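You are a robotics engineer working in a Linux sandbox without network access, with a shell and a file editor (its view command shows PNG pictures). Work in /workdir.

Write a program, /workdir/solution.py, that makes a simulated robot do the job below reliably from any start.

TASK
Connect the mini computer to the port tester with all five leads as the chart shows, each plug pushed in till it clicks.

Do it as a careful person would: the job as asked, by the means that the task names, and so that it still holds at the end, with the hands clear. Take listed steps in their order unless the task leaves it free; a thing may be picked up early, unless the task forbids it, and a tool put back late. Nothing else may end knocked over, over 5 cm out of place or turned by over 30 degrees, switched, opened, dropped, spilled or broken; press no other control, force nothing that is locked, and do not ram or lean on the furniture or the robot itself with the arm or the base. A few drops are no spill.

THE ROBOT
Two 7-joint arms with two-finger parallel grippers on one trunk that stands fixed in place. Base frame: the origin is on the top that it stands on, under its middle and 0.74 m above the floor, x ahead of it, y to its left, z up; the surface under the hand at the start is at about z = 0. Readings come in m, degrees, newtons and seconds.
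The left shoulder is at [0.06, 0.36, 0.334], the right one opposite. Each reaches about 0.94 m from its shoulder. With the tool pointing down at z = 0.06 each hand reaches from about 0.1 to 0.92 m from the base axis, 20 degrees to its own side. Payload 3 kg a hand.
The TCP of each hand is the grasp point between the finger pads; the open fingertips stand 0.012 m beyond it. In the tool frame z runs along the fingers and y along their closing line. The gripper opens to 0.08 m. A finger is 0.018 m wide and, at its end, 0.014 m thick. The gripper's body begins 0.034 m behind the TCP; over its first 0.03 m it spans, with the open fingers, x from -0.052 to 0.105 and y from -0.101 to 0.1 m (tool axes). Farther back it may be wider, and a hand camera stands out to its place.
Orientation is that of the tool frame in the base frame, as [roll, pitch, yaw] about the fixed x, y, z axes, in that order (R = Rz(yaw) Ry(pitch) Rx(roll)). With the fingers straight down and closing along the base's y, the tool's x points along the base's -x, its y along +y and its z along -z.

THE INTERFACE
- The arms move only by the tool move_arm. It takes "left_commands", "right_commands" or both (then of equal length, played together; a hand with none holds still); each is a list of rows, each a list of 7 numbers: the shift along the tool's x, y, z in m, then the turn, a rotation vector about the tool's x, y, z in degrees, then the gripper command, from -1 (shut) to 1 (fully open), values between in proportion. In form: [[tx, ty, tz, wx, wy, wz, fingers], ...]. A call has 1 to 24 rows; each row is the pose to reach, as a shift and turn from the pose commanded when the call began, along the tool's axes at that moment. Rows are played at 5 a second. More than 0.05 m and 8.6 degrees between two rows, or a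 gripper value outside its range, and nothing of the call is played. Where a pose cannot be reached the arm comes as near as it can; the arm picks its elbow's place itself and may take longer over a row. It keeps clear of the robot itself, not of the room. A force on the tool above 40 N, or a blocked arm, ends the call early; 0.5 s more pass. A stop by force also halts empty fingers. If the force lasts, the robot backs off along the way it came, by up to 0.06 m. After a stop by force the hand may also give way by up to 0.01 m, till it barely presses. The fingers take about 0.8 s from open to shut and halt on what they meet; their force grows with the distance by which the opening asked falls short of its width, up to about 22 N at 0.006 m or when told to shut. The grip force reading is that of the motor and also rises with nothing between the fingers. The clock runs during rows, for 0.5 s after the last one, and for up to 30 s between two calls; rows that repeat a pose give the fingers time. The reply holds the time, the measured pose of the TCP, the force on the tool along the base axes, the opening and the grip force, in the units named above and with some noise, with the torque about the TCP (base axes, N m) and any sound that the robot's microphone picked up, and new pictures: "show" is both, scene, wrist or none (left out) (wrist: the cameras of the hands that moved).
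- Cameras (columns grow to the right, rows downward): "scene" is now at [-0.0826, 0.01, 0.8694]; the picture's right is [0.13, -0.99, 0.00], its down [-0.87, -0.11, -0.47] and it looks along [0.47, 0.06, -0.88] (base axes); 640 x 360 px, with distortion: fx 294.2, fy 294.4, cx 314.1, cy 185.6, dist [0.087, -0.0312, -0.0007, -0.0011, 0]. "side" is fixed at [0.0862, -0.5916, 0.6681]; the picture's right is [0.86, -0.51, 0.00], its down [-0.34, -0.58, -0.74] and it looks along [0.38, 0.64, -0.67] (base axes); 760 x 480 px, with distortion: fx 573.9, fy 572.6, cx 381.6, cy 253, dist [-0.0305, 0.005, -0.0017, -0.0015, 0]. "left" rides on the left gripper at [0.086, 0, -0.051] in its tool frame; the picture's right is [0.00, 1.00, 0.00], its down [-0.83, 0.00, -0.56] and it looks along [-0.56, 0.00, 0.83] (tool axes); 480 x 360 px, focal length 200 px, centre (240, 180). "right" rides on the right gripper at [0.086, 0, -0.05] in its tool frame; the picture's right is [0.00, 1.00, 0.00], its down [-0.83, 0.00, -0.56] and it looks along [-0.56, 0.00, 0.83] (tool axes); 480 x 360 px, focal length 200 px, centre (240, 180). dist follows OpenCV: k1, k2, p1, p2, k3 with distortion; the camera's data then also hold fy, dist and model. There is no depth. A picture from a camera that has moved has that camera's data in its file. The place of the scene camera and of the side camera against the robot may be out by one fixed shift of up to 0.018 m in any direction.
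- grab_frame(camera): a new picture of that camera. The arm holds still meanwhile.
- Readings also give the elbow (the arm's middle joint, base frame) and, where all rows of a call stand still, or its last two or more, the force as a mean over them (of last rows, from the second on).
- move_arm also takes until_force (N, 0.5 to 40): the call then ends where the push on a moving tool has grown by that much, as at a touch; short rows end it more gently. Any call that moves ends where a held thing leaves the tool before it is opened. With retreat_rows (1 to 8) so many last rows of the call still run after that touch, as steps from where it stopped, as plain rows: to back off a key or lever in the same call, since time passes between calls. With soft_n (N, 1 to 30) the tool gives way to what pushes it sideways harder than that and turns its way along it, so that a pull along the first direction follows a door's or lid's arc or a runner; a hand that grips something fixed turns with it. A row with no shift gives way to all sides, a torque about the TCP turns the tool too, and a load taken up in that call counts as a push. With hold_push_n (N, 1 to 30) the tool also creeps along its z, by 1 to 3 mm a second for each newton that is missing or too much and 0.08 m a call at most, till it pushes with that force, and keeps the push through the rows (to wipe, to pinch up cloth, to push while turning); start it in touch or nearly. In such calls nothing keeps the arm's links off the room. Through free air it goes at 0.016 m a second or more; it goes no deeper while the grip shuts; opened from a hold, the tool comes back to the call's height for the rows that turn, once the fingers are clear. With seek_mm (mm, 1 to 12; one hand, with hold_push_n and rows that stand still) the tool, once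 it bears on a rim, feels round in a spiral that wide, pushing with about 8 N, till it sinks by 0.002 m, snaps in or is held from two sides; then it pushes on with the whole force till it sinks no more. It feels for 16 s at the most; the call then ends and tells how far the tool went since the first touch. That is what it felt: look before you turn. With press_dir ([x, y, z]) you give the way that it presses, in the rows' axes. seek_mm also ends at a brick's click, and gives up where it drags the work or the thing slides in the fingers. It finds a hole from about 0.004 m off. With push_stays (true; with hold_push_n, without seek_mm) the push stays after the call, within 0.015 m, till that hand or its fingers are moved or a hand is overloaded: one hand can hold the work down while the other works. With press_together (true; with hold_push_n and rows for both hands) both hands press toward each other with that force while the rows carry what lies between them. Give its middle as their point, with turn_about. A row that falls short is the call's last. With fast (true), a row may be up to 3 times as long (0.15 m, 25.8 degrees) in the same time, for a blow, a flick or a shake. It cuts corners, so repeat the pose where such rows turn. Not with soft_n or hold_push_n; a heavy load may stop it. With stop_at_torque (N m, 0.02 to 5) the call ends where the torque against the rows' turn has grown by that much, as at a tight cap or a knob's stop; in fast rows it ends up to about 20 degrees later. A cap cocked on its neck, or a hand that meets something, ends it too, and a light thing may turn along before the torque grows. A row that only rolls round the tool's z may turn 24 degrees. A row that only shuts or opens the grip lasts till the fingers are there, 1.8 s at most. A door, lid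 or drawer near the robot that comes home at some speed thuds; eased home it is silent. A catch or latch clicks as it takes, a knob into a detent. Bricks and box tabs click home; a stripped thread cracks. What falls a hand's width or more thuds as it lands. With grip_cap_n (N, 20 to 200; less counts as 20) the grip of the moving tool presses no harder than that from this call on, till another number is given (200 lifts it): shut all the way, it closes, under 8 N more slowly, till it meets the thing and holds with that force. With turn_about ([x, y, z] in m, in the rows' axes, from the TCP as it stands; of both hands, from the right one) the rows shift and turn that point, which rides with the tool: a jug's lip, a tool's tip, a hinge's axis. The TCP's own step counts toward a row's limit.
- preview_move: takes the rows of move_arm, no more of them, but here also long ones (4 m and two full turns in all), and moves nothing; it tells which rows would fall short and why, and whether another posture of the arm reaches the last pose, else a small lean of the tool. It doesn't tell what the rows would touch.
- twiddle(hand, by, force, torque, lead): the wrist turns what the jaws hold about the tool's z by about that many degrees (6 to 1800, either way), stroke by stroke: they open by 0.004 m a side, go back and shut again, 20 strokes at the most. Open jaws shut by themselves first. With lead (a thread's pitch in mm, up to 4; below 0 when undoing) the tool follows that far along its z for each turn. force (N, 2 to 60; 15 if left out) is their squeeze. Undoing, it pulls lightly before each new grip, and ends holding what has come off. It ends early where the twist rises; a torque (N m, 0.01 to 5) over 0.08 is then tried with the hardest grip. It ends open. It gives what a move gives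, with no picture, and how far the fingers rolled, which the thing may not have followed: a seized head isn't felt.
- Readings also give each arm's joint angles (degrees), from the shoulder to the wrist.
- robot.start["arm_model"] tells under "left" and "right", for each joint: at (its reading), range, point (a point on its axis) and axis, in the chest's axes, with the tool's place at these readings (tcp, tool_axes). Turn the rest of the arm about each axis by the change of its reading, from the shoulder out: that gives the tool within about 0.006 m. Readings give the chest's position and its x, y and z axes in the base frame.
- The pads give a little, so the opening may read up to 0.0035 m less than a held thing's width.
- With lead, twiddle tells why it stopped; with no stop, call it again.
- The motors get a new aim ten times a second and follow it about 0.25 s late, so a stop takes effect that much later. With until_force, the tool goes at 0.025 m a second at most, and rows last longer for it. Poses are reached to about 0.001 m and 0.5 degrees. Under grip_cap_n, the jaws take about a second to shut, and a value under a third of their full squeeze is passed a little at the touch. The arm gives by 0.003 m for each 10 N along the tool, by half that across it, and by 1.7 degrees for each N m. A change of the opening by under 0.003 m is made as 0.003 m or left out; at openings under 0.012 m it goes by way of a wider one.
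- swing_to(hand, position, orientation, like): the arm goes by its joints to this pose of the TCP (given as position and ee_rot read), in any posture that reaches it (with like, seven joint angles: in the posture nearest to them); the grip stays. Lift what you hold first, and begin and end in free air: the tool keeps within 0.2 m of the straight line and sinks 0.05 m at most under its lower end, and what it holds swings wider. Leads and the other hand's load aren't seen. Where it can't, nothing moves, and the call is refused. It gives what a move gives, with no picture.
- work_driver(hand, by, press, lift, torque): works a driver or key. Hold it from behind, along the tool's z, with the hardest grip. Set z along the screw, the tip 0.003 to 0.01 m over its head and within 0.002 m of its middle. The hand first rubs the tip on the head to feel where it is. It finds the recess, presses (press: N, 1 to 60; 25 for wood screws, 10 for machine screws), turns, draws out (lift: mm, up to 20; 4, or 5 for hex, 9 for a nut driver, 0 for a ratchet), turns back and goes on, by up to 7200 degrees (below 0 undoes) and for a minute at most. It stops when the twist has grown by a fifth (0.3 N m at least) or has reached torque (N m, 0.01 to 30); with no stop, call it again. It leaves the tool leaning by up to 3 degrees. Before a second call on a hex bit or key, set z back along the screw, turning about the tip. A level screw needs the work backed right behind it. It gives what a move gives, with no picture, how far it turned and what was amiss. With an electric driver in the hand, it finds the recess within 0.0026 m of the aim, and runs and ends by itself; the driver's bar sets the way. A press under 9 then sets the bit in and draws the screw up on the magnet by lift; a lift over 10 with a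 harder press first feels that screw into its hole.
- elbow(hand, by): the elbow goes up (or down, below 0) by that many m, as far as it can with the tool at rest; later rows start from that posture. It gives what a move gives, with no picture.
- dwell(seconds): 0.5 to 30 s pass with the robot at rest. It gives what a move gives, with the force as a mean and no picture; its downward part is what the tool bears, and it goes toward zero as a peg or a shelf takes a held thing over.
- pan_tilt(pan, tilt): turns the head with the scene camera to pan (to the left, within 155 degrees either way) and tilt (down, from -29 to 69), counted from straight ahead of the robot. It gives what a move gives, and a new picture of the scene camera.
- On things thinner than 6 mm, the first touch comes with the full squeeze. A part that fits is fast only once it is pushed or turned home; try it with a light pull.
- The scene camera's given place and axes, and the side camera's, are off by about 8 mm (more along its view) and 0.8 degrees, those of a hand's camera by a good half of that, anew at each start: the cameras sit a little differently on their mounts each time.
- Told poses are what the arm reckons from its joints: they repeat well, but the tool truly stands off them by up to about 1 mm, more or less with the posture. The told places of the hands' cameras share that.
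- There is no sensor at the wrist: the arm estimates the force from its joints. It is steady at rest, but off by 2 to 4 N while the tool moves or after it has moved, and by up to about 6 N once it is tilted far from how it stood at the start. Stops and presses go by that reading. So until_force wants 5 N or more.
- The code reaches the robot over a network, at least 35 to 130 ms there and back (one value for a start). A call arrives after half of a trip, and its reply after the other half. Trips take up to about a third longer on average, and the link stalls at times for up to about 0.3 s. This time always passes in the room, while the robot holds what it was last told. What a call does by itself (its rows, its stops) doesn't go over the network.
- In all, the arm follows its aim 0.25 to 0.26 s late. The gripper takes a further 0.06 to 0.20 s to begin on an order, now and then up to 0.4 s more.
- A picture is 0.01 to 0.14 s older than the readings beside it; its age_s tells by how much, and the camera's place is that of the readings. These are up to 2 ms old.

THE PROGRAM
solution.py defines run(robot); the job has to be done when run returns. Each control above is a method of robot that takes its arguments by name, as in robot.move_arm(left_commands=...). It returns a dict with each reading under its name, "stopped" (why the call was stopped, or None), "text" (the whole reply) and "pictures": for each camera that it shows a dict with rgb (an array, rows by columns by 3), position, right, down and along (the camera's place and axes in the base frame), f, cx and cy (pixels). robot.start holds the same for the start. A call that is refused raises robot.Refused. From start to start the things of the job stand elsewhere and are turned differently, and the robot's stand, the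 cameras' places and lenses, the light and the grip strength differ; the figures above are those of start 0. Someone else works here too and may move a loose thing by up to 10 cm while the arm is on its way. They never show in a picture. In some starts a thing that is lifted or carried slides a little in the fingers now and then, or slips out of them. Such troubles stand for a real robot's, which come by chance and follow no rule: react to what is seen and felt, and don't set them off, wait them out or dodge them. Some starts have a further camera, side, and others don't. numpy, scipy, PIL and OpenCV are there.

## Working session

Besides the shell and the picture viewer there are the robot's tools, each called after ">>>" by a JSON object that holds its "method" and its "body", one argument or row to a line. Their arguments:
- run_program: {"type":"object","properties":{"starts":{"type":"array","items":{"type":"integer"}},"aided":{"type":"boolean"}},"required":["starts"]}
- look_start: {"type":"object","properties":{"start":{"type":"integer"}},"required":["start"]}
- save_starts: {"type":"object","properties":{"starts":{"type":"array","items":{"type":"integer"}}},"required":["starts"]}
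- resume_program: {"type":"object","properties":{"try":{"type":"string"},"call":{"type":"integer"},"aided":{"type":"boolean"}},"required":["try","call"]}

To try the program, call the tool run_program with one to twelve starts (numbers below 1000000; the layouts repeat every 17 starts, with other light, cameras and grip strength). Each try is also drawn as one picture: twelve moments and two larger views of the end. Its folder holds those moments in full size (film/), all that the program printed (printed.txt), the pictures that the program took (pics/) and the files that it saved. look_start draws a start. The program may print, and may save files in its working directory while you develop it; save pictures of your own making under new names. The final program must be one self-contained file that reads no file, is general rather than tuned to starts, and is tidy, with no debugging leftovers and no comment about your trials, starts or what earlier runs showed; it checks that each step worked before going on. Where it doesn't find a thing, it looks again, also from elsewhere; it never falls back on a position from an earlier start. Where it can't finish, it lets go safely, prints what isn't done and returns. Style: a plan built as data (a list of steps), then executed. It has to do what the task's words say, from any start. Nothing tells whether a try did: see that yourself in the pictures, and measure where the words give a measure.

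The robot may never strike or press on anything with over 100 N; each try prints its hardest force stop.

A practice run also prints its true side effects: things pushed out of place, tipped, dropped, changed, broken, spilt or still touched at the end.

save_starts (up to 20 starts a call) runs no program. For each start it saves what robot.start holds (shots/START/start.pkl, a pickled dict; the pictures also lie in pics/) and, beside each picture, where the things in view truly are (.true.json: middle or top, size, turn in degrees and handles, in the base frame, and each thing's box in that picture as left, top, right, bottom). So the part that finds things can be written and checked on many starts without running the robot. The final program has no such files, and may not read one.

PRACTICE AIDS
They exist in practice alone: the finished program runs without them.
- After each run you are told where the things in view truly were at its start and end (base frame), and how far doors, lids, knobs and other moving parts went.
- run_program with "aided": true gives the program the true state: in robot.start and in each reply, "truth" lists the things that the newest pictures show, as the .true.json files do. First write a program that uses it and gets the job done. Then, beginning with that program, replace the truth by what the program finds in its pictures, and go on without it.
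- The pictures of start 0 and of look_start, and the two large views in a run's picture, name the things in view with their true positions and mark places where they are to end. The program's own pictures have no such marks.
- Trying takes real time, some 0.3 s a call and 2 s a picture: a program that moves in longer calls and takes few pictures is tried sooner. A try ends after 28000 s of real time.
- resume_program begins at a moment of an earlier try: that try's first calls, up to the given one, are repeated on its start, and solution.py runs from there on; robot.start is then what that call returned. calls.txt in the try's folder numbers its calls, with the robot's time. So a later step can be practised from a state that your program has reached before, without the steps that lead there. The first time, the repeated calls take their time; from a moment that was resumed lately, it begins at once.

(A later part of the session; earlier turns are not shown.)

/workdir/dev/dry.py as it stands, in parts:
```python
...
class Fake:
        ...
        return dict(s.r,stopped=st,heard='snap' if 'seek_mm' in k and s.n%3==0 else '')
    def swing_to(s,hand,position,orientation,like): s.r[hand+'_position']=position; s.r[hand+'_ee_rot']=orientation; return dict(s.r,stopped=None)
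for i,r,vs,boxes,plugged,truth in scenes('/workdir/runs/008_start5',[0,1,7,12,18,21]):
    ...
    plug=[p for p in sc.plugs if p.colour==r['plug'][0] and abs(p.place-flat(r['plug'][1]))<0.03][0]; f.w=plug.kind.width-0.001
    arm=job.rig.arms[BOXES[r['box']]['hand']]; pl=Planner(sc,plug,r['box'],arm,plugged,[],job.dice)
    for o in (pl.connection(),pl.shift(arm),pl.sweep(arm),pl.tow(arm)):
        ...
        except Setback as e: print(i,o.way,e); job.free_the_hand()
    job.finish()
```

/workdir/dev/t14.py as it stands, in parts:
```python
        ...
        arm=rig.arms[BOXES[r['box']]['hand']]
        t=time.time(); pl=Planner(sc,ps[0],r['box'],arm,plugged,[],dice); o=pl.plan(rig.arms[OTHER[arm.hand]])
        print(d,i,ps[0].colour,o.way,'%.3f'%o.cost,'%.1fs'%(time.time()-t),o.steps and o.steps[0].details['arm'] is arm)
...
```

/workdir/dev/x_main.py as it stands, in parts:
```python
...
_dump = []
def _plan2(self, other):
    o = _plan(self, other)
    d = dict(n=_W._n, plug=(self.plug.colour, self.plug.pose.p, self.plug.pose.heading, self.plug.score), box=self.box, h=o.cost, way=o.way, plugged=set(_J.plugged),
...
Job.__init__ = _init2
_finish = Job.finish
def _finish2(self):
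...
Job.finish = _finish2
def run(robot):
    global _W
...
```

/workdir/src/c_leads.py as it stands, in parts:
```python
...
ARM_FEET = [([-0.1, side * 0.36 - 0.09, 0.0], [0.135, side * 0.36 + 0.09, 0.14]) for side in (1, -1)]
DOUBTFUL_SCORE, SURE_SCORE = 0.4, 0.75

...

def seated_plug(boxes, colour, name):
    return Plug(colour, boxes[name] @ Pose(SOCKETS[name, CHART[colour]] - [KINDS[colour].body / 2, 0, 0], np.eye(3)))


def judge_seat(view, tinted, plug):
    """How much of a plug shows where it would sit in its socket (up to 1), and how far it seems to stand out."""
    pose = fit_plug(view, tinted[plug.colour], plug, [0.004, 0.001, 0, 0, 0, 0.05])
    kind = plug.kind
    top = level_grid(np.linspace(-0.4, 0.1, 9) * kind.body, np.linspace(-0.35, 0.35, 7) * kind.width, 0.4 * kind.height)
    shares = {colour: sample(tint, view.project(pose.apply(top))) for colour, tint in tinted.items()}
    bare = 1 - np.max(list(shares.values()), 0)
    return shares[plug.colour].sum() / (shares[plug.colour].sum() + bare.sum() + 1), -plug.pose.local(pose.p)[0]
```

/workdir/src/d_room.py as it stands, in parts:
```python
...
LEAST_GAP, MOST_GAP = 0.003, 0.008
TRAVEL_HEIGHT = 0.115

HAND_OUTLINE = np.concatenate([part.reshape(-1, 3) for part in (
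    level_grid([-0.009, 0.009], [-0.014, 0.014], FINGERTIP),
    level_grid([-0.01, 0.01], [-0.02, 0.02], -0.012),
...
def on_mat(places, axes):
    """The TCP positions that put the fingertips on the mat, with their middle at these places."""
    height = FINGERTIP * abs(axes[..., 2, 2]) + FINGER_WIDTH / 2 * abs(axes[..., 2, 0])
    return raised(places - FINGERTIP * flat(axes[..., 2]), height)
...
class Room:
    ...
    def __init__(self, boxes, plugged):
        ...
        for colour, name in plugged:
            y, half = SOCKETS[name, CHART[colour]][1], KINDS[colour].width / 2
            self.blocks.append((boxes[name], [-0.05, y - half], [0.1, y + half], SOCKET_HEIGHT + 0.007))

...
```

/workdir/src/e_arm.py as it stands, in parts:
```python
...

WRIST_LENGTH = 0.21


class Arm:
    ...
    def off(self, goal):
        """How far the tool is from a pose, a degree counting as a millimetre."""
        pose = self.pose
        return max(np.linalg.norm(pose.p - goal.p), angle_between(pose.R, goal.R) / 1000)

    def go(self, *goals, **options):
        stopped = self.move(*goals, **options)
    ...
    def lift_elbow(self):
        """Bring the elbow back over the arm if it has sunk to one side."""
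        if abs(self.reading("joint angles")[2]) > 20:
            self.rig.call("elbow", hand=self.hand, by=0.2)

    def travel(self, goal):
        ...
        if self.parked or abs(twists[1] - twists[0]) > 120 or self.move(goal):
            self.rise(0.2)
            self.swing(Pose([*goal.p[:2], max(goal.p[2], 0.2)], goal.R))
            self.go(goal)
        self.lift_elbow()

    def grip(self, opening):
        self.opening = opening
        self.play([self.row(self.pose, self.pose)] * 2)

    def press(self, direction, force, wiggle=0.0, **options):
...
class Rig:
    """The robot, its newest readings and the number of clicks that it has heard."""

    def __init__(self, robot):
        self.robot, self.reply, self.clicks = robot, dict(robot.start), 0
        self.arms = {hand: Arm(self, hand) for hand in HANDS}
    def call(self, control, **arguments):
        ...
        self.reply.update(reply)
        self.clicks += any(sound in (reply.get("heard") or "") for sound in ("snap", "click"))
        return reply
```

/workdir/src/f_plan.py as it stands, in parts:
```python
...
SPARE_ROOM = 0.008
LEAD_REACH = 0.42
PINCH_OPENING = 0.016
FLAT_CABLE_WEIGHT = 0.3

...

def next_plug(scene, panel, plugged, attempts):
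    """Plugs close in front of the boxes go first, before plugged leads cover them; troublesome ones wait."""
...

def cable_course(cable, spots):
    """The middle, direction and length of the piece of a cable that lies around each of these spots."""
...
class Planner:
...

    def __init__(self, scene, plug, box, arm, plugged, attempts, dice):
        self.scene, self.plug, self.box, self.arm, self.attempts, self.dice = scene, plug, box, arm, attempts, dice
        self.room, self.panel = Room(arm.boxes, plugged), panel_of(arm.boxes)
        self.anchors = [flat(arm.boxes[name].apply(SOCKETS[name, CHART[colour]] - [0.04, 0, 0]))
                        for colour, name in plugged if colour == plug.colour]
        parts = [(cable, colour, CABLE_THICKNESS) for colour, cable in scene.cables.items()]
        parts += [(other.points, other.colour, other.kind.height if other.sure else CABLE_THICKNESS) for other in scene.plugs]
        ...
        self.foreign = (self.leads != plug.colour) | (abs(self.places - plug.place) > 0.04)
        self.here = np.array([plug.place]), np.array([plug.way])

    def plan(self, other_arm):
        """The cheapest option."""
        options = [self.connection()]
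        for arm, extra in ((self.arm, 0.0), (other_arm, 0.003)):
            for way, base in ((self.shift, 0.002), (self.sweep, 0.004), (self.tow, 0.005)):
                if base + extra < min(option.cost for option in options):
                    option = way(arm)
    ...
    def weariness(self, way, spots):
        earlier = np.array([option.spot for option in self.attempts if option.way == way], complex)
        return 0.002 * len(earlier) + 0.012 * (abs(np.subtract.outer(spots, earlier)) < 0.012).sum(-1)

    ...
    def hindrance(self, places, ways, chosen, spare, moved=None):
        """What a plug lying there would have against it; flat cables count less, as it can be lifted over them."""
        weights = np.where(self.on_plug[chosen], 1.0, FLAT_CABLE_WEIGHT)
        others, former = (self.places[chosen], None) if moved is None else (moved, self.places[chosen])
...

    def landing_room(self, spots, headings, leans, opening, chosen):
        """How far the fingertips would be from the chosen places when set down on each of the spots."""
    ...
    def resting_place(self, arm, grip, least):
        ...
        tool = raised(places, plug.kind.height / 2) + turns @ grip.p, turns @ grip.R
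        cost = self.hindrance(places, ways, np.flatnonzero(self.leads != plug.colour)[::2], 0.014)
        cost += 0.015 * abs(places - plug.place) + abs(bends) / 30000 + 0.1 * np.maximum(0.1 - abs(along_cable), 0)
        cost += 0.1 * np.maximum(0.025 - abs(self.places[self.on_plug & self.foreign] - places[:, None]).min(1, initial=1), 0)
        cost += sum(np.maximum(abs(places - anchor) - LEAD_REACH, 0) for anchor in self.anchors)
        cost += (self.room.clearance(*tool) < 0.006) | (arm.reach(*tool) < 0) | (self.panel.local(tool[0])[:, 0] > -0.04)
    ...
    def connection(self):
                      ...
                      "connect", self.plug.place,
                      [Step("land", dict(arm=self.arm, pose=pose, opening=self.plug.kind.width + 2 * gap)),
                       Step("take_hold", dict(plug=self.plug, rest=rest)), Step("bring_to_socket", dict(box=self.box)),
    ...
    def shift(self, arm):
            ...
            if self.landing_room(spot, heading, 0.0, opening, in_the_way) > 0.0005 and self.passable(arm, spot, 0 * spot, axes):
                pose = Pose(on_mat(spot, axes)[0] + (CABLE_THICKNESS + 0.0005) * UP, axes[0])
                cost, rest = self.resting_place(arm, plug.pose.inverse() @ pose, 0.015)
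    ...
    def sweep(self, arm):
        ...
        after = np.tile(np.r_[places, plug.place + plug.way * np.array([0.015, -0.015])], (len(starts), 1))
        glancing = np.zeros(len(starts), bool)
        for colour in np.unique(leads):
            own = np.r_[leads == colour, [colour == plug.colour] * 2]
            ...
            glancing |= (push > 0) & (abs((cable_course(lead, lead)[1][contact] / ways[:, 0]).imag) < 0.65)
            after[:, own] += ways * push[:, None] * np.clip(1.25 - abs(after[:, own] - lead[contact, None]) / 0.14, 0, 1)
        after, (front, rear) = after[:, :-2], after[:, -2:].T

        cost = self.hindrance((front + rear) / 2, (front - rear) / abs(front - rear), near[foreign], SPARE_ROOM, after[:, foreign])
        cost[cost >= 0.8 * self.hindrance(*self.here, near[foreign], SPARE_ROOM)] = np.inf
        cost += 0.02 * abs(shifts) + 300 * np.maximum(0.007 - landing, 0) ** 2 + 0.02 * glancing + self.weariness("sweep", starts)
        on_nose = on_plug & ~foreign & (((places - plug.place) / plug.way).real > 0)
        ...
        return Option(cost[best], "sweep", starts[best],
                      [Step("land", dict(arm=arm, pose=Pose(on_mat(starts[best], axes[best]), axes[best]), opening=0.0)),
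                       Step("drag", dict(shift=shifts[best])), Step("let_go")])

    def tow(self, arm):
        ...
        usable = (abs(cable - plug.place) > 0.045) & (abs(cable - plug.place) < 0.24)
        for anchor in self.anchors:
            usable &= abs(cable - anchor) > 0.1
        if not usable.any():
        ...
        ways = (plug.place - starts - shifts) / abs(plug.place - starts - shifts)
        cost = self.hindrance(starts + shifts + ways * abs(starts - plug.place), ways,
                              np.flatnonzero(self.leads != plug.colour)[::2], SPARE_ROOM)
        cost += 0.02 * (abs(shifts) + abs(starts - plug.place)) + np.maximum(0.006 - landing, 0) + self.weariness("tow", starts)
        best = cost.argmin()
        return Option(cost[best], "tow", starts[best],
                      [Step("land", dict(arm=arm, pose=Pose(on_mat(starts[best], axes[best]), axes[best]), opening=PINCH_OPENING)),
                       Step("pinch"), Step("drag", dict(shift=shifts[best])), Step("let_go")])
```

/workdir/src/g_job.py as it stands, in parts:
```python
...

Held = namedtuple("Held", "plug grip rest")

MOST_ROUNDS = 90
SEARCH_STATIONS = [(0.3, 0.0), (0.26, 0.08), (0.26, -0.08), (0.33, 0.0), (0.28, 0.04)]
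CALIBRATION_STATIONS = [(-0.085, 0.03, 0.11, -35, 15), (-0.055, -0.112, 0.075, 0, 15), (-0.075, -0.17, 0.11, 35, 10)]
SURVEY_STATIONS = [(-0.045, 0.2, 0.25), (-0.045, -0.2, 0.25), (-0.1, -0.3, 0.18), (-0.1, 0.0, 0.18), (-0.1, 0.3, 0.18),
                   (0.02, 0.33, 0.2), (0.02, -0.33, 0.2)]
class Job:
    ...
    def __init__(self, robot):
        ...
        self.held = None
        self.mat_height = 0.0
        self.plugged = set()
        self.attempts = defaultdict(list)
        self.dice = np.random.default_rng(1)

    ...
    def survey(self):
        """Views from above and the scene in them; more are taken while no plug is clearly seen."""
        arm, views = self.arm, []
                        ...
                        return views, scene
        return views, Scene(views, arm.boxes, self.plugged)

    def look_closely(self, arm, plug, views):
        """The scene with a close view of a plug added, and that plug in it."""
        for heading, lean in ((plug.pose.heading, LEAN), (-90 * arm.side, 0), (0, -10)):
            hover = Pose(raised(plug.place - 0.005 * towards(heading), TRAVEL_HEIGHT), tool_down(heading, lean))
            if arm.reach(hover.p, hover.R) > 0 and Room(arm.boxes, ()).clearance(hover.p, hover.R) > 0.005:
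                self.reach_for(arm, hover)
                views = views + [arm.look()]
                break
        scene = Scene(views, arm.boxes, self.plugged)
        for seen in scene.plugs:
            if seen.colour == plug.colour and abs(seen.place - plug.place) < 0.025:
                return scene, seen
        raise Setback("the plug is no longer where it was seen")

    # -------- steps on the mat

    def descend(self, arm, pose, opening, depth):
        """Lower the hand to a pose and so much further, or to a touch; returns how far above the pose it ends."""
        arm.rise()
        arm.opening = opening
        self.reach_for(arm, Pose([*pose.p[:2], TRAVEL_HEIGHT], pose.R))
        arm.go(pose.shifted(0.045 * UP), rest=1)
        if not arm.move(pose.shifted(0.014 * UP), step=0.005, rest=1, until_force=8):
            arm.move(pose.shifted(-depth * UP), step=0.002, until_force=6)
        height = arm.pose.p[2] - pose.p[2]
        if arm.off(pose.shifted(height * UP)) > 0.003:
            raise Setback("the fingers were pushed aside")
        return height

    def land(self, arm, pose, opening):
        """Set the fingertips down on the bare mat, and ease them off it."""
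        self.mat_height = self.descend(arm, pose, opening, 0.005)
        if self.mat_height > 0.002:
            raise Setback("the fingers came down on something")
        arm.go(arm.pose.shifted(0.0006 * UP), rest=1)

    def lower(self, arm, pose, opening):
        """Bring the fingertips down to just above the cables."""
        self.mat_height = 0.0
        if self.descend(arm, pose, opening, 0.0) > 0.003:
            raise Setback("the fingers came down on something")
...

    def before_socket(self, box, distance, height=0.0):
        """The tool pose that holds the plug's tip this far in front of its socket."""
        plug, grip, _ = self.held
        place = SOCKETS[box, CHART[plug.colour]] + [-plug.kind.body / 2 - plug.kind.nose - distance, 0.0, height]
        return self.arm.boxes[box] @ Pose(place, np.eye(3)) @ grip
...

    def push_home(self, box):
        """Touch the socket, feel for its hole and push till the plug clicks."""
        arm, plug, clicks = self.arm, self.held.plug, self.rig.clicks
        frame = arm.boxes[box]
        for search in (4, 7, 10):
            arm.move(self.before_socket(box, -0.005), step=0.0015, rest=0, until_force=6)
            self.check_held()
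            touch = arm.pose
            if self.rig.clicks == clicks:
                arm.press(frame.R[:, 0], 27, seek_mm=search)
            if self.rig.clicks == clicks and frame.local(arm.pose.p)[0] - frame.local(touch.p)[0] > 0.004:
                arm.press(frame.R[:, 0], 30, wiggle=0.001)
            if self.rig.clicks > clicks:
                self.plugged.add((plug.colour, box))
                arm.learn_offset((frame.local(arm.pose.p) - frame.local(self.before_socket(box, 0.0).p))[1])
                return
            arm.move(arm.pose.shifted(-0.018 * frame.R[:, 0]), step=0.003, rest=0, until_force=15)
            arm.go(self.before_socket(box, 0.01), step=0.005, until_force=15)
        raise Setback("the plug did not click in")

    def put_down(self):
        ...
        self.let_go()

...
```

```bash
cd /workdir && cp -r src src_009 && python - <<'E'
def edit(path, *pairs):
    s=open(path).read()
    for a,b in pairs:
        assert s.count(a)==1,(path,a[:60],s.count(a))
        s=s.replace(a,b)
    open(path,'w').write(s)

s=open('src/c_leads.py').read()
s=s[:s.index('def seated_plug(')]+'''def seated_plug(boxes, colour, name):
    return Plug(colour, boxes[name] @ Pose(SOCKETS[name, CHART[colour]] - [KINDS[colour].body / 2, 0, 0], np.eye(3)))


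def looseness(view, boxes, colour, name):
    """How far a plug seems to stand out of its socket; infinite if the socket is seen to be empty."""
    if find_hole(view, boxes[name], (name, CHART[colour]), 0.003)[0] > EMPTY_SCORE:
        return np.inf
    plug = seated_plug(boxes, colour, name)
    return -plug.pose.local(fit_plug(view, tints(view)[colour], plug, [0.004, 0.001, 0, 0, 0, 0.05]).p)[0]
'''
open('src/c_leads.py','w').write(s)
edit('src/c_leads.py',('DOUBTFUL_SCORE, SURE_SCORE = 0.4, 0.75','DOUBTFUL_SCORE, SURE_SCORE, EMPTY_SCORE = 0.4, 0.75, 0.86'))

edit('src/d_room.py',
 ('''    level_grid([-0.009, 0.009], [-0.014, 0.014], FINGERTIP),''','''    level_grid([-0.009, 0.0, 0.009], [-0.014, 0.0, 0.014], FINGERTIP),'''),
 ('''SOCKETS[name, CHART[colour]][1], KINDS[colour].width / 2
            self.blocks.append((boxes[name], [-0.05, y - half]''','''SOCKETS[name, CHART[colour]][1], KINDS[colour].width / 2 + 0.002
            self.blocks.append((boxes[name], [-0.065, y - half]'''),
 ('TRAVEL_HEIGHT = 0.115','TRAVEL_HEIGHT, MAT_GAP = 0.115, 0.001'),
 ('''put the fingertips on the mat, with''','''put the fingertips just above the mat, with'''),
 ('''height = FINGERTIP * abs(axes[..., 2, 2])''','''height = MAT_GAP + FINGERTIP * abs(axes[..., 2, 2])'''))

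edit('src/e_arm.py',
 ('''        if abs(self.reading("joint angles")[2]) > 20:
''','''        pose = self.pose
        outward = flat(self.reading("elbow") - self.shoulder) / towards(self.joints(pose.p, pose.R)[0])
        if abs(outward.imag) > 0.07:
'''),
 ('''            self.rise(0.2)
            self.swing(Pose([*goal.p[:2], max(goal.p[2], 0.2)], goal.R))
            self.go(goal)
''','''            self.rise(0.2)
            for share in (0.0, 0.3, 0.6):
                with suppress(Setback):
                    self.swing(Pose([*(goal.p[:2] + share * (OPEN_SPACE - goal.p[:2])), max(goal.p[2], 0.2)], goal.R))
                    break
            else:
                raise Setback(f"the {self.hand} arm found no way")
            self.go(goal)
'''),
 ('WRIST_LENGTH = 0.21\n','WRIST_LENGTH = 0.21\nOPEN_SPACE = np.array([0.36, 0.0])\n'),
 ('''"""The robot, its newest readings and the number of clicks that it has heard."""''','''"""The robot, its newest readings, and how often it has heard a plug click in or pop out."""'''),
 ('''self.robot, self.reply, self.clicks = robot, dict(robot.start), 0''','''self.robot, self.reply, self.clicks, self.pops = robot, dict(robot.start), 0, 0'''),
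 ('''        self.clicks += any(sound in (reply.get("heard") or "") for sound in ("snap", "click"))
''','''        heard = reply.get("heard") or ""
        self.clicks += "snap" in heard or "click" in heard
        self.pops += heard.count("pop")
'''))

s=open('src/f_plan.py').read()
a=s.index('def next_plug(');b=s.index('def cable_course(')
s=s[:a]+'''def hidden_plug(scene, plugged, dice):
    """A guess at a plug that is not seen: at a place where its cable runs among the other leads."""
    colours = [colour for colour, name in product(CHART, BOXES) if (colour, name) not in plugged and len(scene.cables[colour])]
    if not colours:
        raise Setback("no loose lead is in sight")
    colour = colours[dice.integers(len(colours))]
    spots = dice.choice(scene.cables[colour], 12)
    company = sum((abs(cable - spots[:, None]) < 0.03).sum(1) for other, cable in scene.cables.items() if other != colour)
    return Plug(colour, Pose(raised(spots[company.argmax()], KINDS[colour].height / 2), np.eye(3)))


'''+s[b:]
open('src/f_plan.py','w').write(s)
edit('src/f_plan.py',
 ('LEAD_REACH = 0.42\n','LEAD_REACH, LOOP_REACH = 0.42, 0.37\n'),
 ('''    def __init__(self, scene, plug, box, arm, plugged, attempts, dice):
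        self.scene, self.plug, self.box, self.arm, self.attempts, self.dice = scene, plug, box, arm, attempts, dice
        self.room, self.panel = Room(arm.boxes, plugged), panel_of(arm.boxes)
        self.anchors = [flat(arm.boxes[name].apply(SOCKETS[name, CHART[colour]] - [0.04, 0, 0]))
                        for colour, name in plugged if colour == plug.colour]
''','''    def __init__(self, job, scene, plug, box):
        self.scene, self.plug, self.box, self.dice = scene, plug, box, job.dice
        self.arm, self.attempts = job.rig.arms[BOXES[box]["hand"]], job.attempts[plug.colour, box]
        self.other_arm = job.rig.arms[OTHER[self.arm.hand]]
        self.room, self.panel = Room(self.arm.boxes, job.plugged), panel_of(self.arm.boxes)
        self.anchors = {colour: [flat(frame.apply(SOCKETS[name, CHART[colour]] - [0.04, 0, 0]))
                                 for name, frame in self.arm.boxes.items() if (colour, name) in job.plugged] for colour in CHART}
'''),
 ('''        self.here = np.array([plug.place]), np.array([plug.way])

    def plan(self, other_arm):
        """The cheapest option."""
        options = [self.connection()]
        for arm, extra in ((self.arm, 0.0), (other_arm, 0.003)):
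            for way, base in ((self.shift, 0.002), (self.sweep, 0.004), (self.tow, 0.005)):
''','''        self.stubborn = self.on_plug | np.isin(self.leads, [colour for colour, _ in job.plugged])
        self.here = np.array([plug.place]), np.array([plug.way])

    def urgency(self):
        """Plugs close in front of the boxes go first, before plugged leads cover them; troublesome ones wait."""
        x, y, _ = self.panel.local(self.plug.pose.p)
        hampered = self.confinement(*self.here, 0.0) + self.crowding(*self.here, self.places[self.foreign], 0.0) > 0
        trouble = sum(2 if option.way == "connect" else 1 if hampered else 0.4 for option in self.attempts) // 6
        return trouble + (not self.plug.sure), not self.plug.sure, abs(y) > 0.27, -x

    def plan(self):
        """The cheapest option; a plug whose place is only guessed can just be towed."""
        options = [self.connection() if self.plug.score else NO_OPTION]
        ways = [(self.shift, 0.002), (self.sweep, 0.004)] * bool(self.plug.score) + [(self.tow, 0.005)]
        for arm, extra in ((self.arm, 0.0), (self.other_arm, 0.003)):
            for way, base in ways:
'''),
 ('''0.012 * (abs(np.subtract.outer(spots, earlier)) < 0.012).sum(-1)''','''0.005 * (abs(np.subtract.outer(spots, earlier)) < 0.012).sum(-1) ** 2'''),
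 ('''flat cables count less, as it can be lifted over them."""
        weights = np.where(self.on_plug[chosen], 1.0, FLAT_CABLE_WEIGHT)''','''loose cables count less, as it can be lifted over them."""
        weights = np.where(self.stubborn[chosen], 1.0, LOOSE_CABLE_WEIGHT)'''),
 ('FLAT_CABLE_WEIGHT = 0.3','LOOSE_CABLE_WEIGHT = 0.3'),
 ('''    def landing_room(''','''    def clutter(self, places, chosen, moved=None):
        """A cost for each other lead that would lie close to the plug at these places."""
        close = abs((self.places[chosen] if moved is None else moved) - places[:, None]) < 0.03
        return 0.002 * sum(close[:, self.leads[chosen] == colour].any(1) for colour in CHART if colour != self.plug.colour)

    def landing_room('''),
 ('''        cost = self.hindrance(places, ways, np.flatnonzero(self.leads != plug.colour)[::2], 0.014)
''','''        others = np.flatnonzero(self.leads != plug.colour)[::2]
        cost = self.hindrance(places, ways, others, 0.014) + self.clutter(places, others)
'''),
 ('''LEAD_REACH, 0) for anchor in self.anchors)''','''LEAD_REACH, 0) for anchor in self.anchors[plug.colour])'''),
 ('''[Step("land", dict(arm=self.arm, pose=pose,''','''[Step("lower", dict(arm=self.arm, pose=pose,'''),
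 ('''(CABLE_THICKNESS + 0.0005) * UP''','''CABLE_THICKNESS * UP'''),
 ('''        glancing = np.zeros(len(starts), bool)
''','''        glancing, strain = np.zeros(len(starts), bool), np.zeros(len(starts))
'''),
 ('''/ 0.14, 0, 1)
''','''/ 0.14, 0, 1)
            if len(self.anchors[colour]) == len(BOXES):
                loop = sum(abs(starts + shifts - anchor) for anchor in self.anchors[colour])
                strain += (push > 0) * (0.002 + (loop > LOOP_REACH))
'''),
 ('''        cost[cost >= 0.8 * self.hindrance(*self.here, near[foreign], SPARE_ROOM)] = np.inf
''','''        cost += 0.05 * (cost >= 0.8 * self.hindrance(*self.here, near[foreign], SPARE_ROOM))
        cost += strain + self.clutter((front + rear) / 2, near[foreign], after[:, foreign])
'''),
 ('''                      [Step("land", dict(arm=arm, pose=Pose(on_mat(starts[best], axes[best]), axes[best]), opening=0.0)),
                       Step("drag",''','''                      [Step("lower", dict(arm=arm, pose=Pose(on_mat(starts[best], axes[best]), axes[best]), opening=0.0)),
                       Step("touch_mat"), Step("drag",'''),
 ('''        for anchor in self.anchors:
            usable''','''        for anchor in self.anchors[plug.colour]:
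            usable'''),
 ('''        for anchor in self.anchors:
            keep''','''        for anchor in self.anchors[plug.colour]:
            keep'''),
 ('''        cost = self.hindrance(starts + shifts + ways * abs(starts - plug.place), ways,
                              np.flatnonzero(self.leads != plug.colour)[::2], SPARE_ROOM)
''','''        ends, others = starts + shifts + ways * abs(starts - plug.place), np.flatnonzero(self.leads != plug.colour)[::2]
        cost = self.hindrance(ends, ways, others, SPARE_ROOM) + self.clutter(ends, others)
        cost += sum(0.3 * self.clutter(plug.place + part * (ends - plug.place), others) for part in (0.4, 0.7))
'''),
 ('''                      [Step("land", dict(arm=arm, pose=Pose(on_mat(starts[best], axes[best]), axes[best]), opening=PINCH_OPENING)),
                       Step("pinch"), Step("drag", dict(shift=shifts[best])), Step("let_go")])''',
  '''                      [Step("lower", dict(arm=arm, pose=Pose(on_mat(starts[best], axes[best]), axes[best]), opening=PINCH_OPENING)),
                       Step("touch_mat"), Step("pinch"), Step("drag", dict(shift=shifts[best])), Step("let_go", dict(spare=0.022))])'''))

s=open('src/g_job.py').read()
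a=s.index('    def look_closely(');b=s.index('    def before_socket(')
s=s[:a]+'''    def look_closely(self, arm, plug, views):
        """The scene with a close view of a plug added, and that plug in it if it shows."""
        for heading, lean in ((plug.pose.heading, LEAN), (-90 * arm.side, 0), (0, -10)):
            hover = Pose(raised(plug.place - 0.005 * towards(heading), TRAVEL_HEIGHT), tool_down(heading, lean))
            if arm.reach(hover.p, hover.R) > 0 and Room(arm.boxes, ()).clearance(hover.p, hover.R) > 0.005:
                self.reach_for(arm, hover)
                views = views + [arm.look()]
                break
        scene = Scene(views, arm.boxes, self.plugged)
        seen = [other for other in scene.plugs
                if other.colour == plug.colour and abs(other.place - plug.place) < (0.025 if plug.sure else 0.08)]
        return scene, seen[0] if seen else None

    def inspect(self):
        """For each plug that counts as connected, how far it seems to stand out of its socket."""
        arm, found = self.arm, {}
        for box, frame in arm.boxes.items():
            self.reach_for(arm, frame @ Pose([-0.03, 0.0, TRAVEL_HEIGHT], tool_down(0, -10)))
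            view = arm.look()
            found.update({(colour, box): looseness(view, arm.boxes, colour, box) for colour in CHART if (colour, box) in self.plugged})
        return found

    # -------- steps on the mat

    def lower(self, arm, pose, opening):
        """Bring the hand straight down to a pose, gently over the last part."""
        arm.rise()
        arm.opening = opening
        self.reach_for(arm, Pose([*pose.p[:2], TRAVEL_HEIGHT], pose.R))
        arm.go(pose.shifted(0.045 * UP), rest=1)
        if not arm.move(pose.shifted(0.014 * UP), step=0.005, rest=1, until_force=8):
            arm.move(pose, step=0.0015, until_force=6)
        if arm.pose.p[2] > pose.p[2] + 0.002 or arm.off(pose) > 0.003:
            raise Setback("the fingers came down on something")

    def touch_mat(self):
        """Feel for the mat, so that no cable can slip under the fingertips."""
        self.arm.move(self.arm.pose.shifted(-0.005 * UP), step=0.0006, rest=0, until_force=6)
        self.arm.go(self.arm.pose.shifted(0.0007 * UP), rest=1)

    def pinch(self):
        self.arm.grip(0.0)
        if self.arm.width < 0.001:
            raise Setback("the fingers missed the cable")
        self.arm.go(self.arm.pose.shifted(0.01 * UP), rest=0)

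    def drag(self, shift):
        if self.arm.move(self.arm.pose.shifted(raised(shift, 0.0)), step=0.008, rest=0, until_force=8):
            raise Setback("the lead resists")

    def let_go(self, spare=0.007):
        """Open the fingers a little if they hold something, lift the hand, and shed a cable that comes up with it."""
        arm, self.held = self.arm, None
        if arm.opening == 0 and arm.width > 0.001:
            arm.grip(max(arm.width + spare, 0.013))
        low, calm = arm.pose, np.array(arm.reading("contact_force"))
        arm.rise()
        if low.p[2] < 0.05 and min(np.linalg.norm(arm.reading("contact_force") - offset) for offset in (calm, 0 * calm)) > 6:
            arm.move(low.shifted(0.03 * UP), step=0.01, until_force=15)
            arm.grip(0.05)
            arm.rise()

    # -------- steps with a plug in the hand

    def take_hold(self, plug, rest):
        arm, kind = self.arm, plug.kind
        arm.grip(0.0)
        lying, on_edge = (-0.002 < arm.width - size < 0.001 for size in (kind.width, kind.height))
        if not lying and not on_edge:
            raise Setback("the fingers do not hold the plug")
        (along, _, height), tool = plug.pose.local(arm.pose.p), arm.pose
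        askew = wrap(2 * (np.degrees(np.angle(flat(tool.R[:, 1]) / plug.way)) - 90)) / 2
        axes = plug.pose.R.T @ turn("z", -askew) @ tool.R
        self.held = Held(plug, Pose([along, 0.0, height], axes), rest, arm.width)
        if not lying:
            self.put_down(topple=True)
            raise Setback("the plug stood on its edge")

    def holds_plug(self):
        return self.held is not None and self.arm.width > self.held.width - 0.002

    def check_held(self):
        if not self.holds_plug():
            raise Setback("the plug slipped out of the fingers")

'''+s[b:]
a=s.index('    def push_home(');b=s.index('    def finish(')
s=s[:a]+'''    def push_home(self, box):
        """Touch the socket, feel for its hole and push till the plug clicks."""
        arm, plug, clicks = self.arm, self.held.plug, self.rig.clicks
        frame = arm.boxes[box]
        for search, height in ((4, 0.0), (6, -0.0015), (9, 0.0015)):
            arm.move(self.before_socket(box, -0.005, height), step=0.0015, rest=0, until_force=6)
            self.check_held()
            touch = arm.pose
            if self.rig.clicks == clicks:
                arm.press(frame.R[:, 0], PUSH, seek_mm=search)
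            if self.rig.clicks == clicks and frame.local(arm.pose.p)[0] - frame.local(touch.p)[0] > 0.004:
                arm.press(frame.R[:, 0], FIRM_PUSH, wiggle=0.001)
            if self.rig.clicks > clicks:
                self.plugged.add((plug.colour, box))
                arm.learn_offset((frame.local(arm.pose.p) - frame.local(self.before_socket(box, 0.0).p))[1])
                return
            arm.move(arm.pose.shifted(-0.018 * frame.R[:, 0]), step=0.003, rest=0, until_force=15)
            arm.go(self.before_socket(box, 0.01), step=0.005, until_force=15)
        raise Setback("the plug did not click in")

    def push_again(self, colour, box):
        """Grip a plug that should be in its socket and push it; a click or empty fingers explain a pop."""
        arm, clicks = self.arm, self.rig.clicks
        arm.grip(0.0)
        if arm.width < KINDS[colour].height - 0.002:
            return self.count_as_loose(colour, box)
        arm.press(arm.boxes[box].R[:, 0], PUSH, wiggle=0.0005)
        self.pops_explained = min(self.pops_explained + self.rig.clicks - clicks, self.rig.pops)

    def count_as_loose(self, colour, box):
        print(f"The {colour} plug has come out of the {box}.")
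        self.plugged.discard((colour, box))
        self.pops_explained = min(self.pops_explained + 1, self.rig.pops)

    def put_down(self, topple=False):
        """Lay the plug that is in the hand on its resting place, and tip it over if it stands on its edge."""
        arm, goal = self.arm, self.held.rest @ self.held.grip
        beside_boxes = panel_of(arm.boxes).local(arm.pose.p)[0] > -0.01
        lifted, above = (Pose([*pose.p[:2], 0.1 if beside_boxes else 0.07], pose.R) for pose in (arm.pose, goal))
        arm.move(lifted, above, goal.shifted(0.02 * UP), step=0.02, rest=0)
        self.check_held()
        arm.move(Pose([*arm.pose.p[:2], goal.p[2] - 0.0005], arm.pose.R), step=0.003, rest=1, until_force=6)
        if topple:
            arm.grip(arm.width + 0.016)
            high = Pose(on_mat(flat(arm.pose.p), arm.pose.R), arm.pose.R).p[2] + 0.6 * self.held.plug.kind.width
            beside = Pose([*arm.pose.p[:2], high], arm.pose.R)
            arm.move(beside, beside.shifted(0.024 * beside.R[:, 1]), step=0.004, until_force=6)
        self.let_go()

    # -------- the whole job

    def steps_for_loose_plug(self):
        """Look at the mat and plan what to do about the plug that lies best."""
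        views, scene = self.survey()
        plugs = scene.plugs or [hidden_plug(scene, self.plugged, self.dice)]
        planner = min((Planner(self, scene, plug, box_for(plug, scene, self.plugged)) for plug in plugs), key=Planner.urgency)
        plug, attempts = planner.plug, planner.attempts
        fruitless_before = bool(attempts) and attempts[-1] is NO_OPTION
        attempts.append(NO_OPTION)
        scene, seen = self.look_closely(planner.arm, plug, views)
        if not seen and not fruitless_before:
            raise Setback(f"the {plug.colour} plug is not where it was thought to be")
        option = Planner(self, scene, seen or Plug(plug.colour, plug.pose), planner.box).plan()
        if option.cost > 0.5:
            raise Setback(f"there is no way to get at the {plug.colour} plug")
        attempts[-1] = option
        return option.steps

    def steps_for_doubtful_plug(self):
        """Look at the sockets and plan to push the most doubtful plug again; no steps if there is no doubt."""
        doubts = self.inspect()
        for key, doubt in list(doubts.items()):
            if doubt == np.inf:
                self.count_as_loose(*key)
            if doubt == np.inf or self.pushed_again.get(key) == self.rig.pops:
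                del doubts[key]
        if not doubts or self.pops_explained == self.rig.pops and max(doubts.values()) < SEATED_WITHIN:
            self.pops_explained = self.rig.pops
            return []
        colour, box = max(doubts, key=doubts.get)
        self.pushed_again[colour, box] = self.rig.pops
        arm, kind = self.rig.arms[BOXES[box]["hand"]], KINDS[colour]
        grip = Pose(*grasp_pose(kind, -0.005 + 0j, 1 + 0j)).shifted(-kind.height / 2 * UP)
        return [Step("lower", dict(arm=arm, pose=seated_plug(arm.boxes, colour, box).pose @ grip, opening=kind.width + 0.007)),
                Step("push_again", dict(colour=colour, box=box)), Step("let_go")]

    def connect_all(self):
        for _ in range(MOST_ROUNDS):
            try:
                check = self.rig.pops > self.pops_explained or len(self.plugged) == len(SOCKETS)
                steps = self.steps_for_doubtful_plug() if check else []
                if not steps and len(self.plugged) == len(SOCKETS):
                    return
                self.execute(steps or self.steps_for_loose_plug())
            except Setback as setback:
                print(f"Trying again, as {setback}.")
                self.free_the_hand()

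    def free_the_hand(self):
        with suppress(Setback):
            if self.holds_plug():
                self.put_down()
        with suppress(Setback):
            self.let_go()

'''+s[b:]
open('src/g_job.py','w').write(s)
edit('src/g_job.py',
 ('"plug grip rest")','"plug grip rest width")'),
 ('MOST_ROUNDS = 90\n','MOST_ROUNDS = 90\nPUSH, FIRM_PUSH = 27, 30\nSEATED_WITHIN = 0.0065\n'),
 ('        self.mat_height = 0.0\n        self.plugged = set()\n','        self.plugged = set()\n        self.pops_explained, self.pushed_again = 0, {}\n'),
 ('        plug, grip, _ = self.held\n','        plug, grip = self.held.plug, self.held.grip\n'),
 ("high = Pose(on_mat(flat(arm.pose.p), arm.pose.R), arm.pose.R).p[2] + 0.6 * self.held.plug.kind.width\n            beside = Pose([*arm.pose.p[:2], high], arm.pose.R)",
  "beside = Pose([*arm.pose.p[:2], on_mat(0j, arm.pose.R)[2] + 0.6 * self.held.plug.kind.width], arm.pose.R)"))
E
grep -n "reading" src/e_arm.py | head; sed -n 1,12p runs/009_start58/calls.txt | cut -c1-150
```

```text
20:    def reading(self, name):
25:        return Pose(self.reading("position"), Rotation.from_euler("xyz", self.reading("ee_rot"), degrees=True).as_matrix())
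29:        return self.reading("gripper_width")
101:        outward = flat(self.reading("elbow") - self.shoulder) / towards(self.joints(pose.p, pose.R)[0])
150:    """The robot, its newest readings, and how often it has heard a plug click in or pop out."""
1 1.8 s swing_to
2 5.2 s move_arm
3 6.2 s elbow
4 6.4 s grab_frame
5 10.7 s move_arm
6 10.8 s grab_frame
7 13.1 s move_arm
8 13.2 s grab_frame
9 15.5 s move_arm
10 15.7 s grab_frame
11 16.9 s move_arm
12 20.5 s swing_to
```

```bash
cd /workdir && python - <<'E'
def edit(path, *pairs):
    s=open(path).read()
    for a,b in pairs:
        assert s.count(a)==1,(path,a[:60],s.count(a))
        s=s.replace(a,b)
    open(path,'w').write(s)
edit('src/g_job.py',('''        return views, Scene(views, arm.boxes, self.plugged)
''','''        self.arm = self.rig.arms[OTHER[arm.hand]]
        return views, Scene(views, arm.boxes, self.plugged)
'''),('''more are taken while no plug is clearly seen."""''','''while no plug is clearly seen, more are taken, next time by the other hand."""'''))
edit('dev/x_main.py',('def _plan2(self, other):\n    o = _plan(self, other)','def _plan2(self):\n    o = _plan(self); other = self.other_arm'))
s=open('dev/x_main.py').read()
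a=s.index('_finish = Job.finish');b=s.index('def run(robot)')
s=s[:a]+'''_inspect = Job.inspect
def _inspect2(self):
    f = _inspect(self)
    print('inspect c%d pops %d/%d' % (_W._n, self.rig.pops, self.pops_explained), ' '.join('%s>%s %.1f' % (c[:3], b[0], v * 1000) for (c, b), v in f.items()))
    return f
Job.inspect = _inspect2
'''+s[b:]
open('dev/x_main.py','w').write(s)
open('dev/x_sab.py','w').write(s+'''
_push = Job.push_home
_count = [0]
def _push2(self, box):
    _push(self, box); _count[0] += 1
    arm = self.arm; back = {2: 0.006, 5: 0.04}.get(_count[0])
    if back:
        arm.move(arm.pose.shifted(-back * arm.boxes[box].R[:, 0]), step=0.002)
        print('SABOTAGE', self.held.plug.colour, box, back, 'pops', self.rig.pops)
Job.push_home = _push2
''')
edit('dev/dry.py',("pl=Planner(sc,plug,r['box'],arm,plugged,[],job.dice)","pl=Planner(job,sc,plug,r['box']); print(pl.urgency(),pl.plan().way,Planner(job,sc,hidden_plug(sc,plugged,job.dice),r['box']).plan().way)"),
 ("    job.finish()","    job.inspect=lambda:{k:0.001 for k in plugged}; job.rig.pops=1; job.execute(job.steps_for_doubtful_plug()); job.finish()"),
 ("    def swing_to(","    def elbow(s,**k): return dict(s.r,stopped=None)\n    def swing_to("))
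edit('dev/t14.py',("pl=Planner(sc,ps[0],r['box'],arm,plugged,[],dice); o=pl.plan(rig.arms[OTHER[arm.hand]])","job=Job(rig); job.rig=rig; job.plugged=plugged; pl=Planner(job,sc,ps[0],r['box']); o=pl.plan()"))
E
time python dev/dry.py 2>&1 | tail -40
```

```text
(0, False, np.False_, np.float64(0.08186983839727988)) sweep None
0 None ok 0
0 None ok 0
0 sweep ok 9
0 None ok 9
(0, False, np.False_, np.float64(0.11413271751197127)) connect None
1 connect ok 11
1 shift ok 20
1 sweep ok 29
1 None ok 29
(0, False, np.False_, np.float64(0.10515702981486852)) shift tow
7 None ok 0
7 shift ok 9
7 sweep ok 18
7 None ok 18
(0, False, np.False_, np.float64(0.03782781101320109)) sweep tow
12 None ok 0
12 None ok 0
12 sweep ok 9
12 None ok 9
(0, False, np.True_, np.float64(0.13285073426067645)) sweep tow
18 connect ok 11
18 None ok 11
18 sweep ok 20
18 None ok 20
(0, False, np.True_, np.float64(0.2039027747104196)) sweep tow
21 None ok 0
21 None ok 0
21 sweep ok 9
21 tow ok 20
real	0m8.602s
user	0m10.172s
sys	0m0.808s
```

```bash
cd /workdir && grep -n '^#' runs/009_start58/printed.txt | sed -n 9,12p | cut -c1-80; python dev/t14.py 009_start58:9,10 009_start59:19,20,21,22,23,24,25
```

```text
9:#8 c182 black>c [279. 194.] h76 s0.91 shift 0.003 
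10:#9 c199 black>c [322. 201.] h56 s0.94 connect 0.000 
11:#10 c221 black>t [ 300. -186.] h-77 s0.95 sweep 0.016 
13:#11 c238 white>t [ 282. -162.] h-30 s1.27 connect 0.000 
009_start58 9 black connect 0.000 0.1s True
009_start58 10 black sweep 0.021 0.4s True
009_start59 19 white shift 0.003 0.3s True
009_start59 20 white shift 0.002 0.3s True
009_start59 21 white connect 0.000 0.1s True
009_start59 22 blue connect 0.000 0.1s True
009_start59 23 red connect 0.000 0.1s True
009_start59 24 blue shift 0.003 0.3s True
009_start59 25 blue shift 0.003 0.3s True
```

View /workdir/v/a.png

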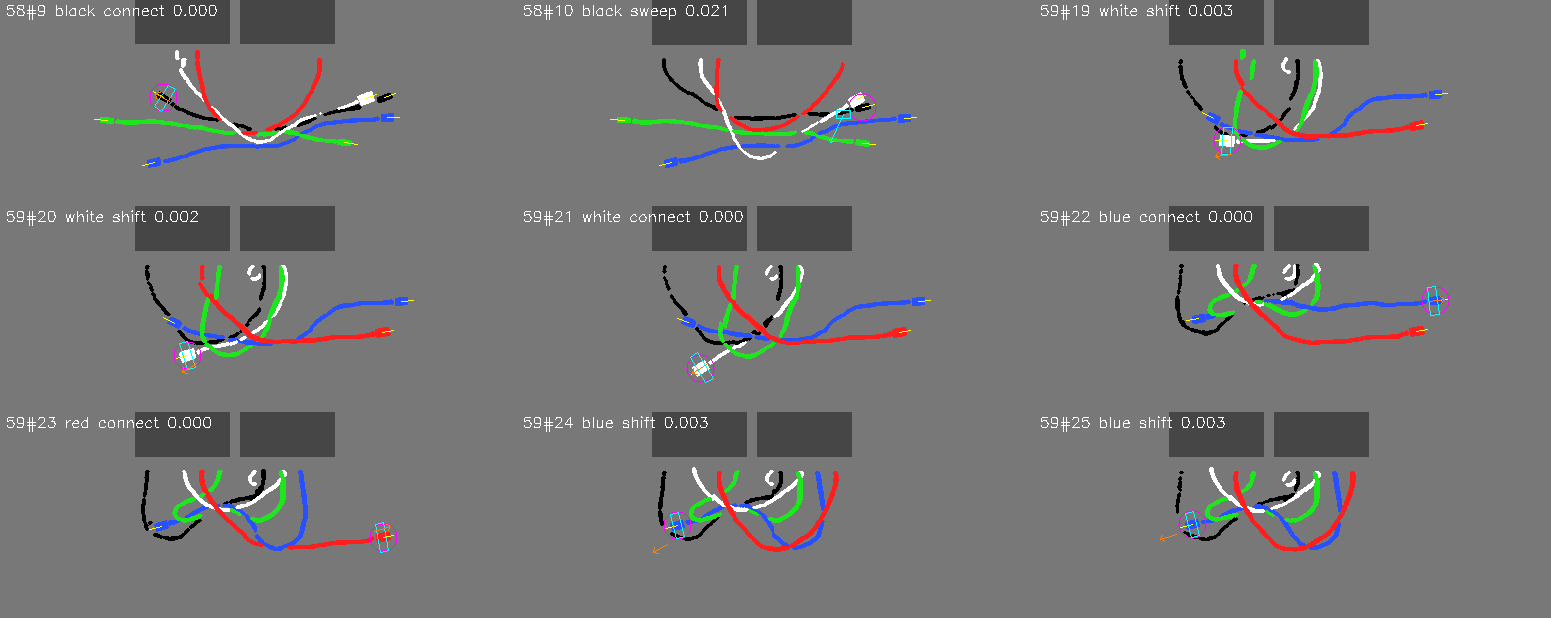

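```bash
cd /workdir && ./mk.sh x_sab
```

```text
(no output)
```

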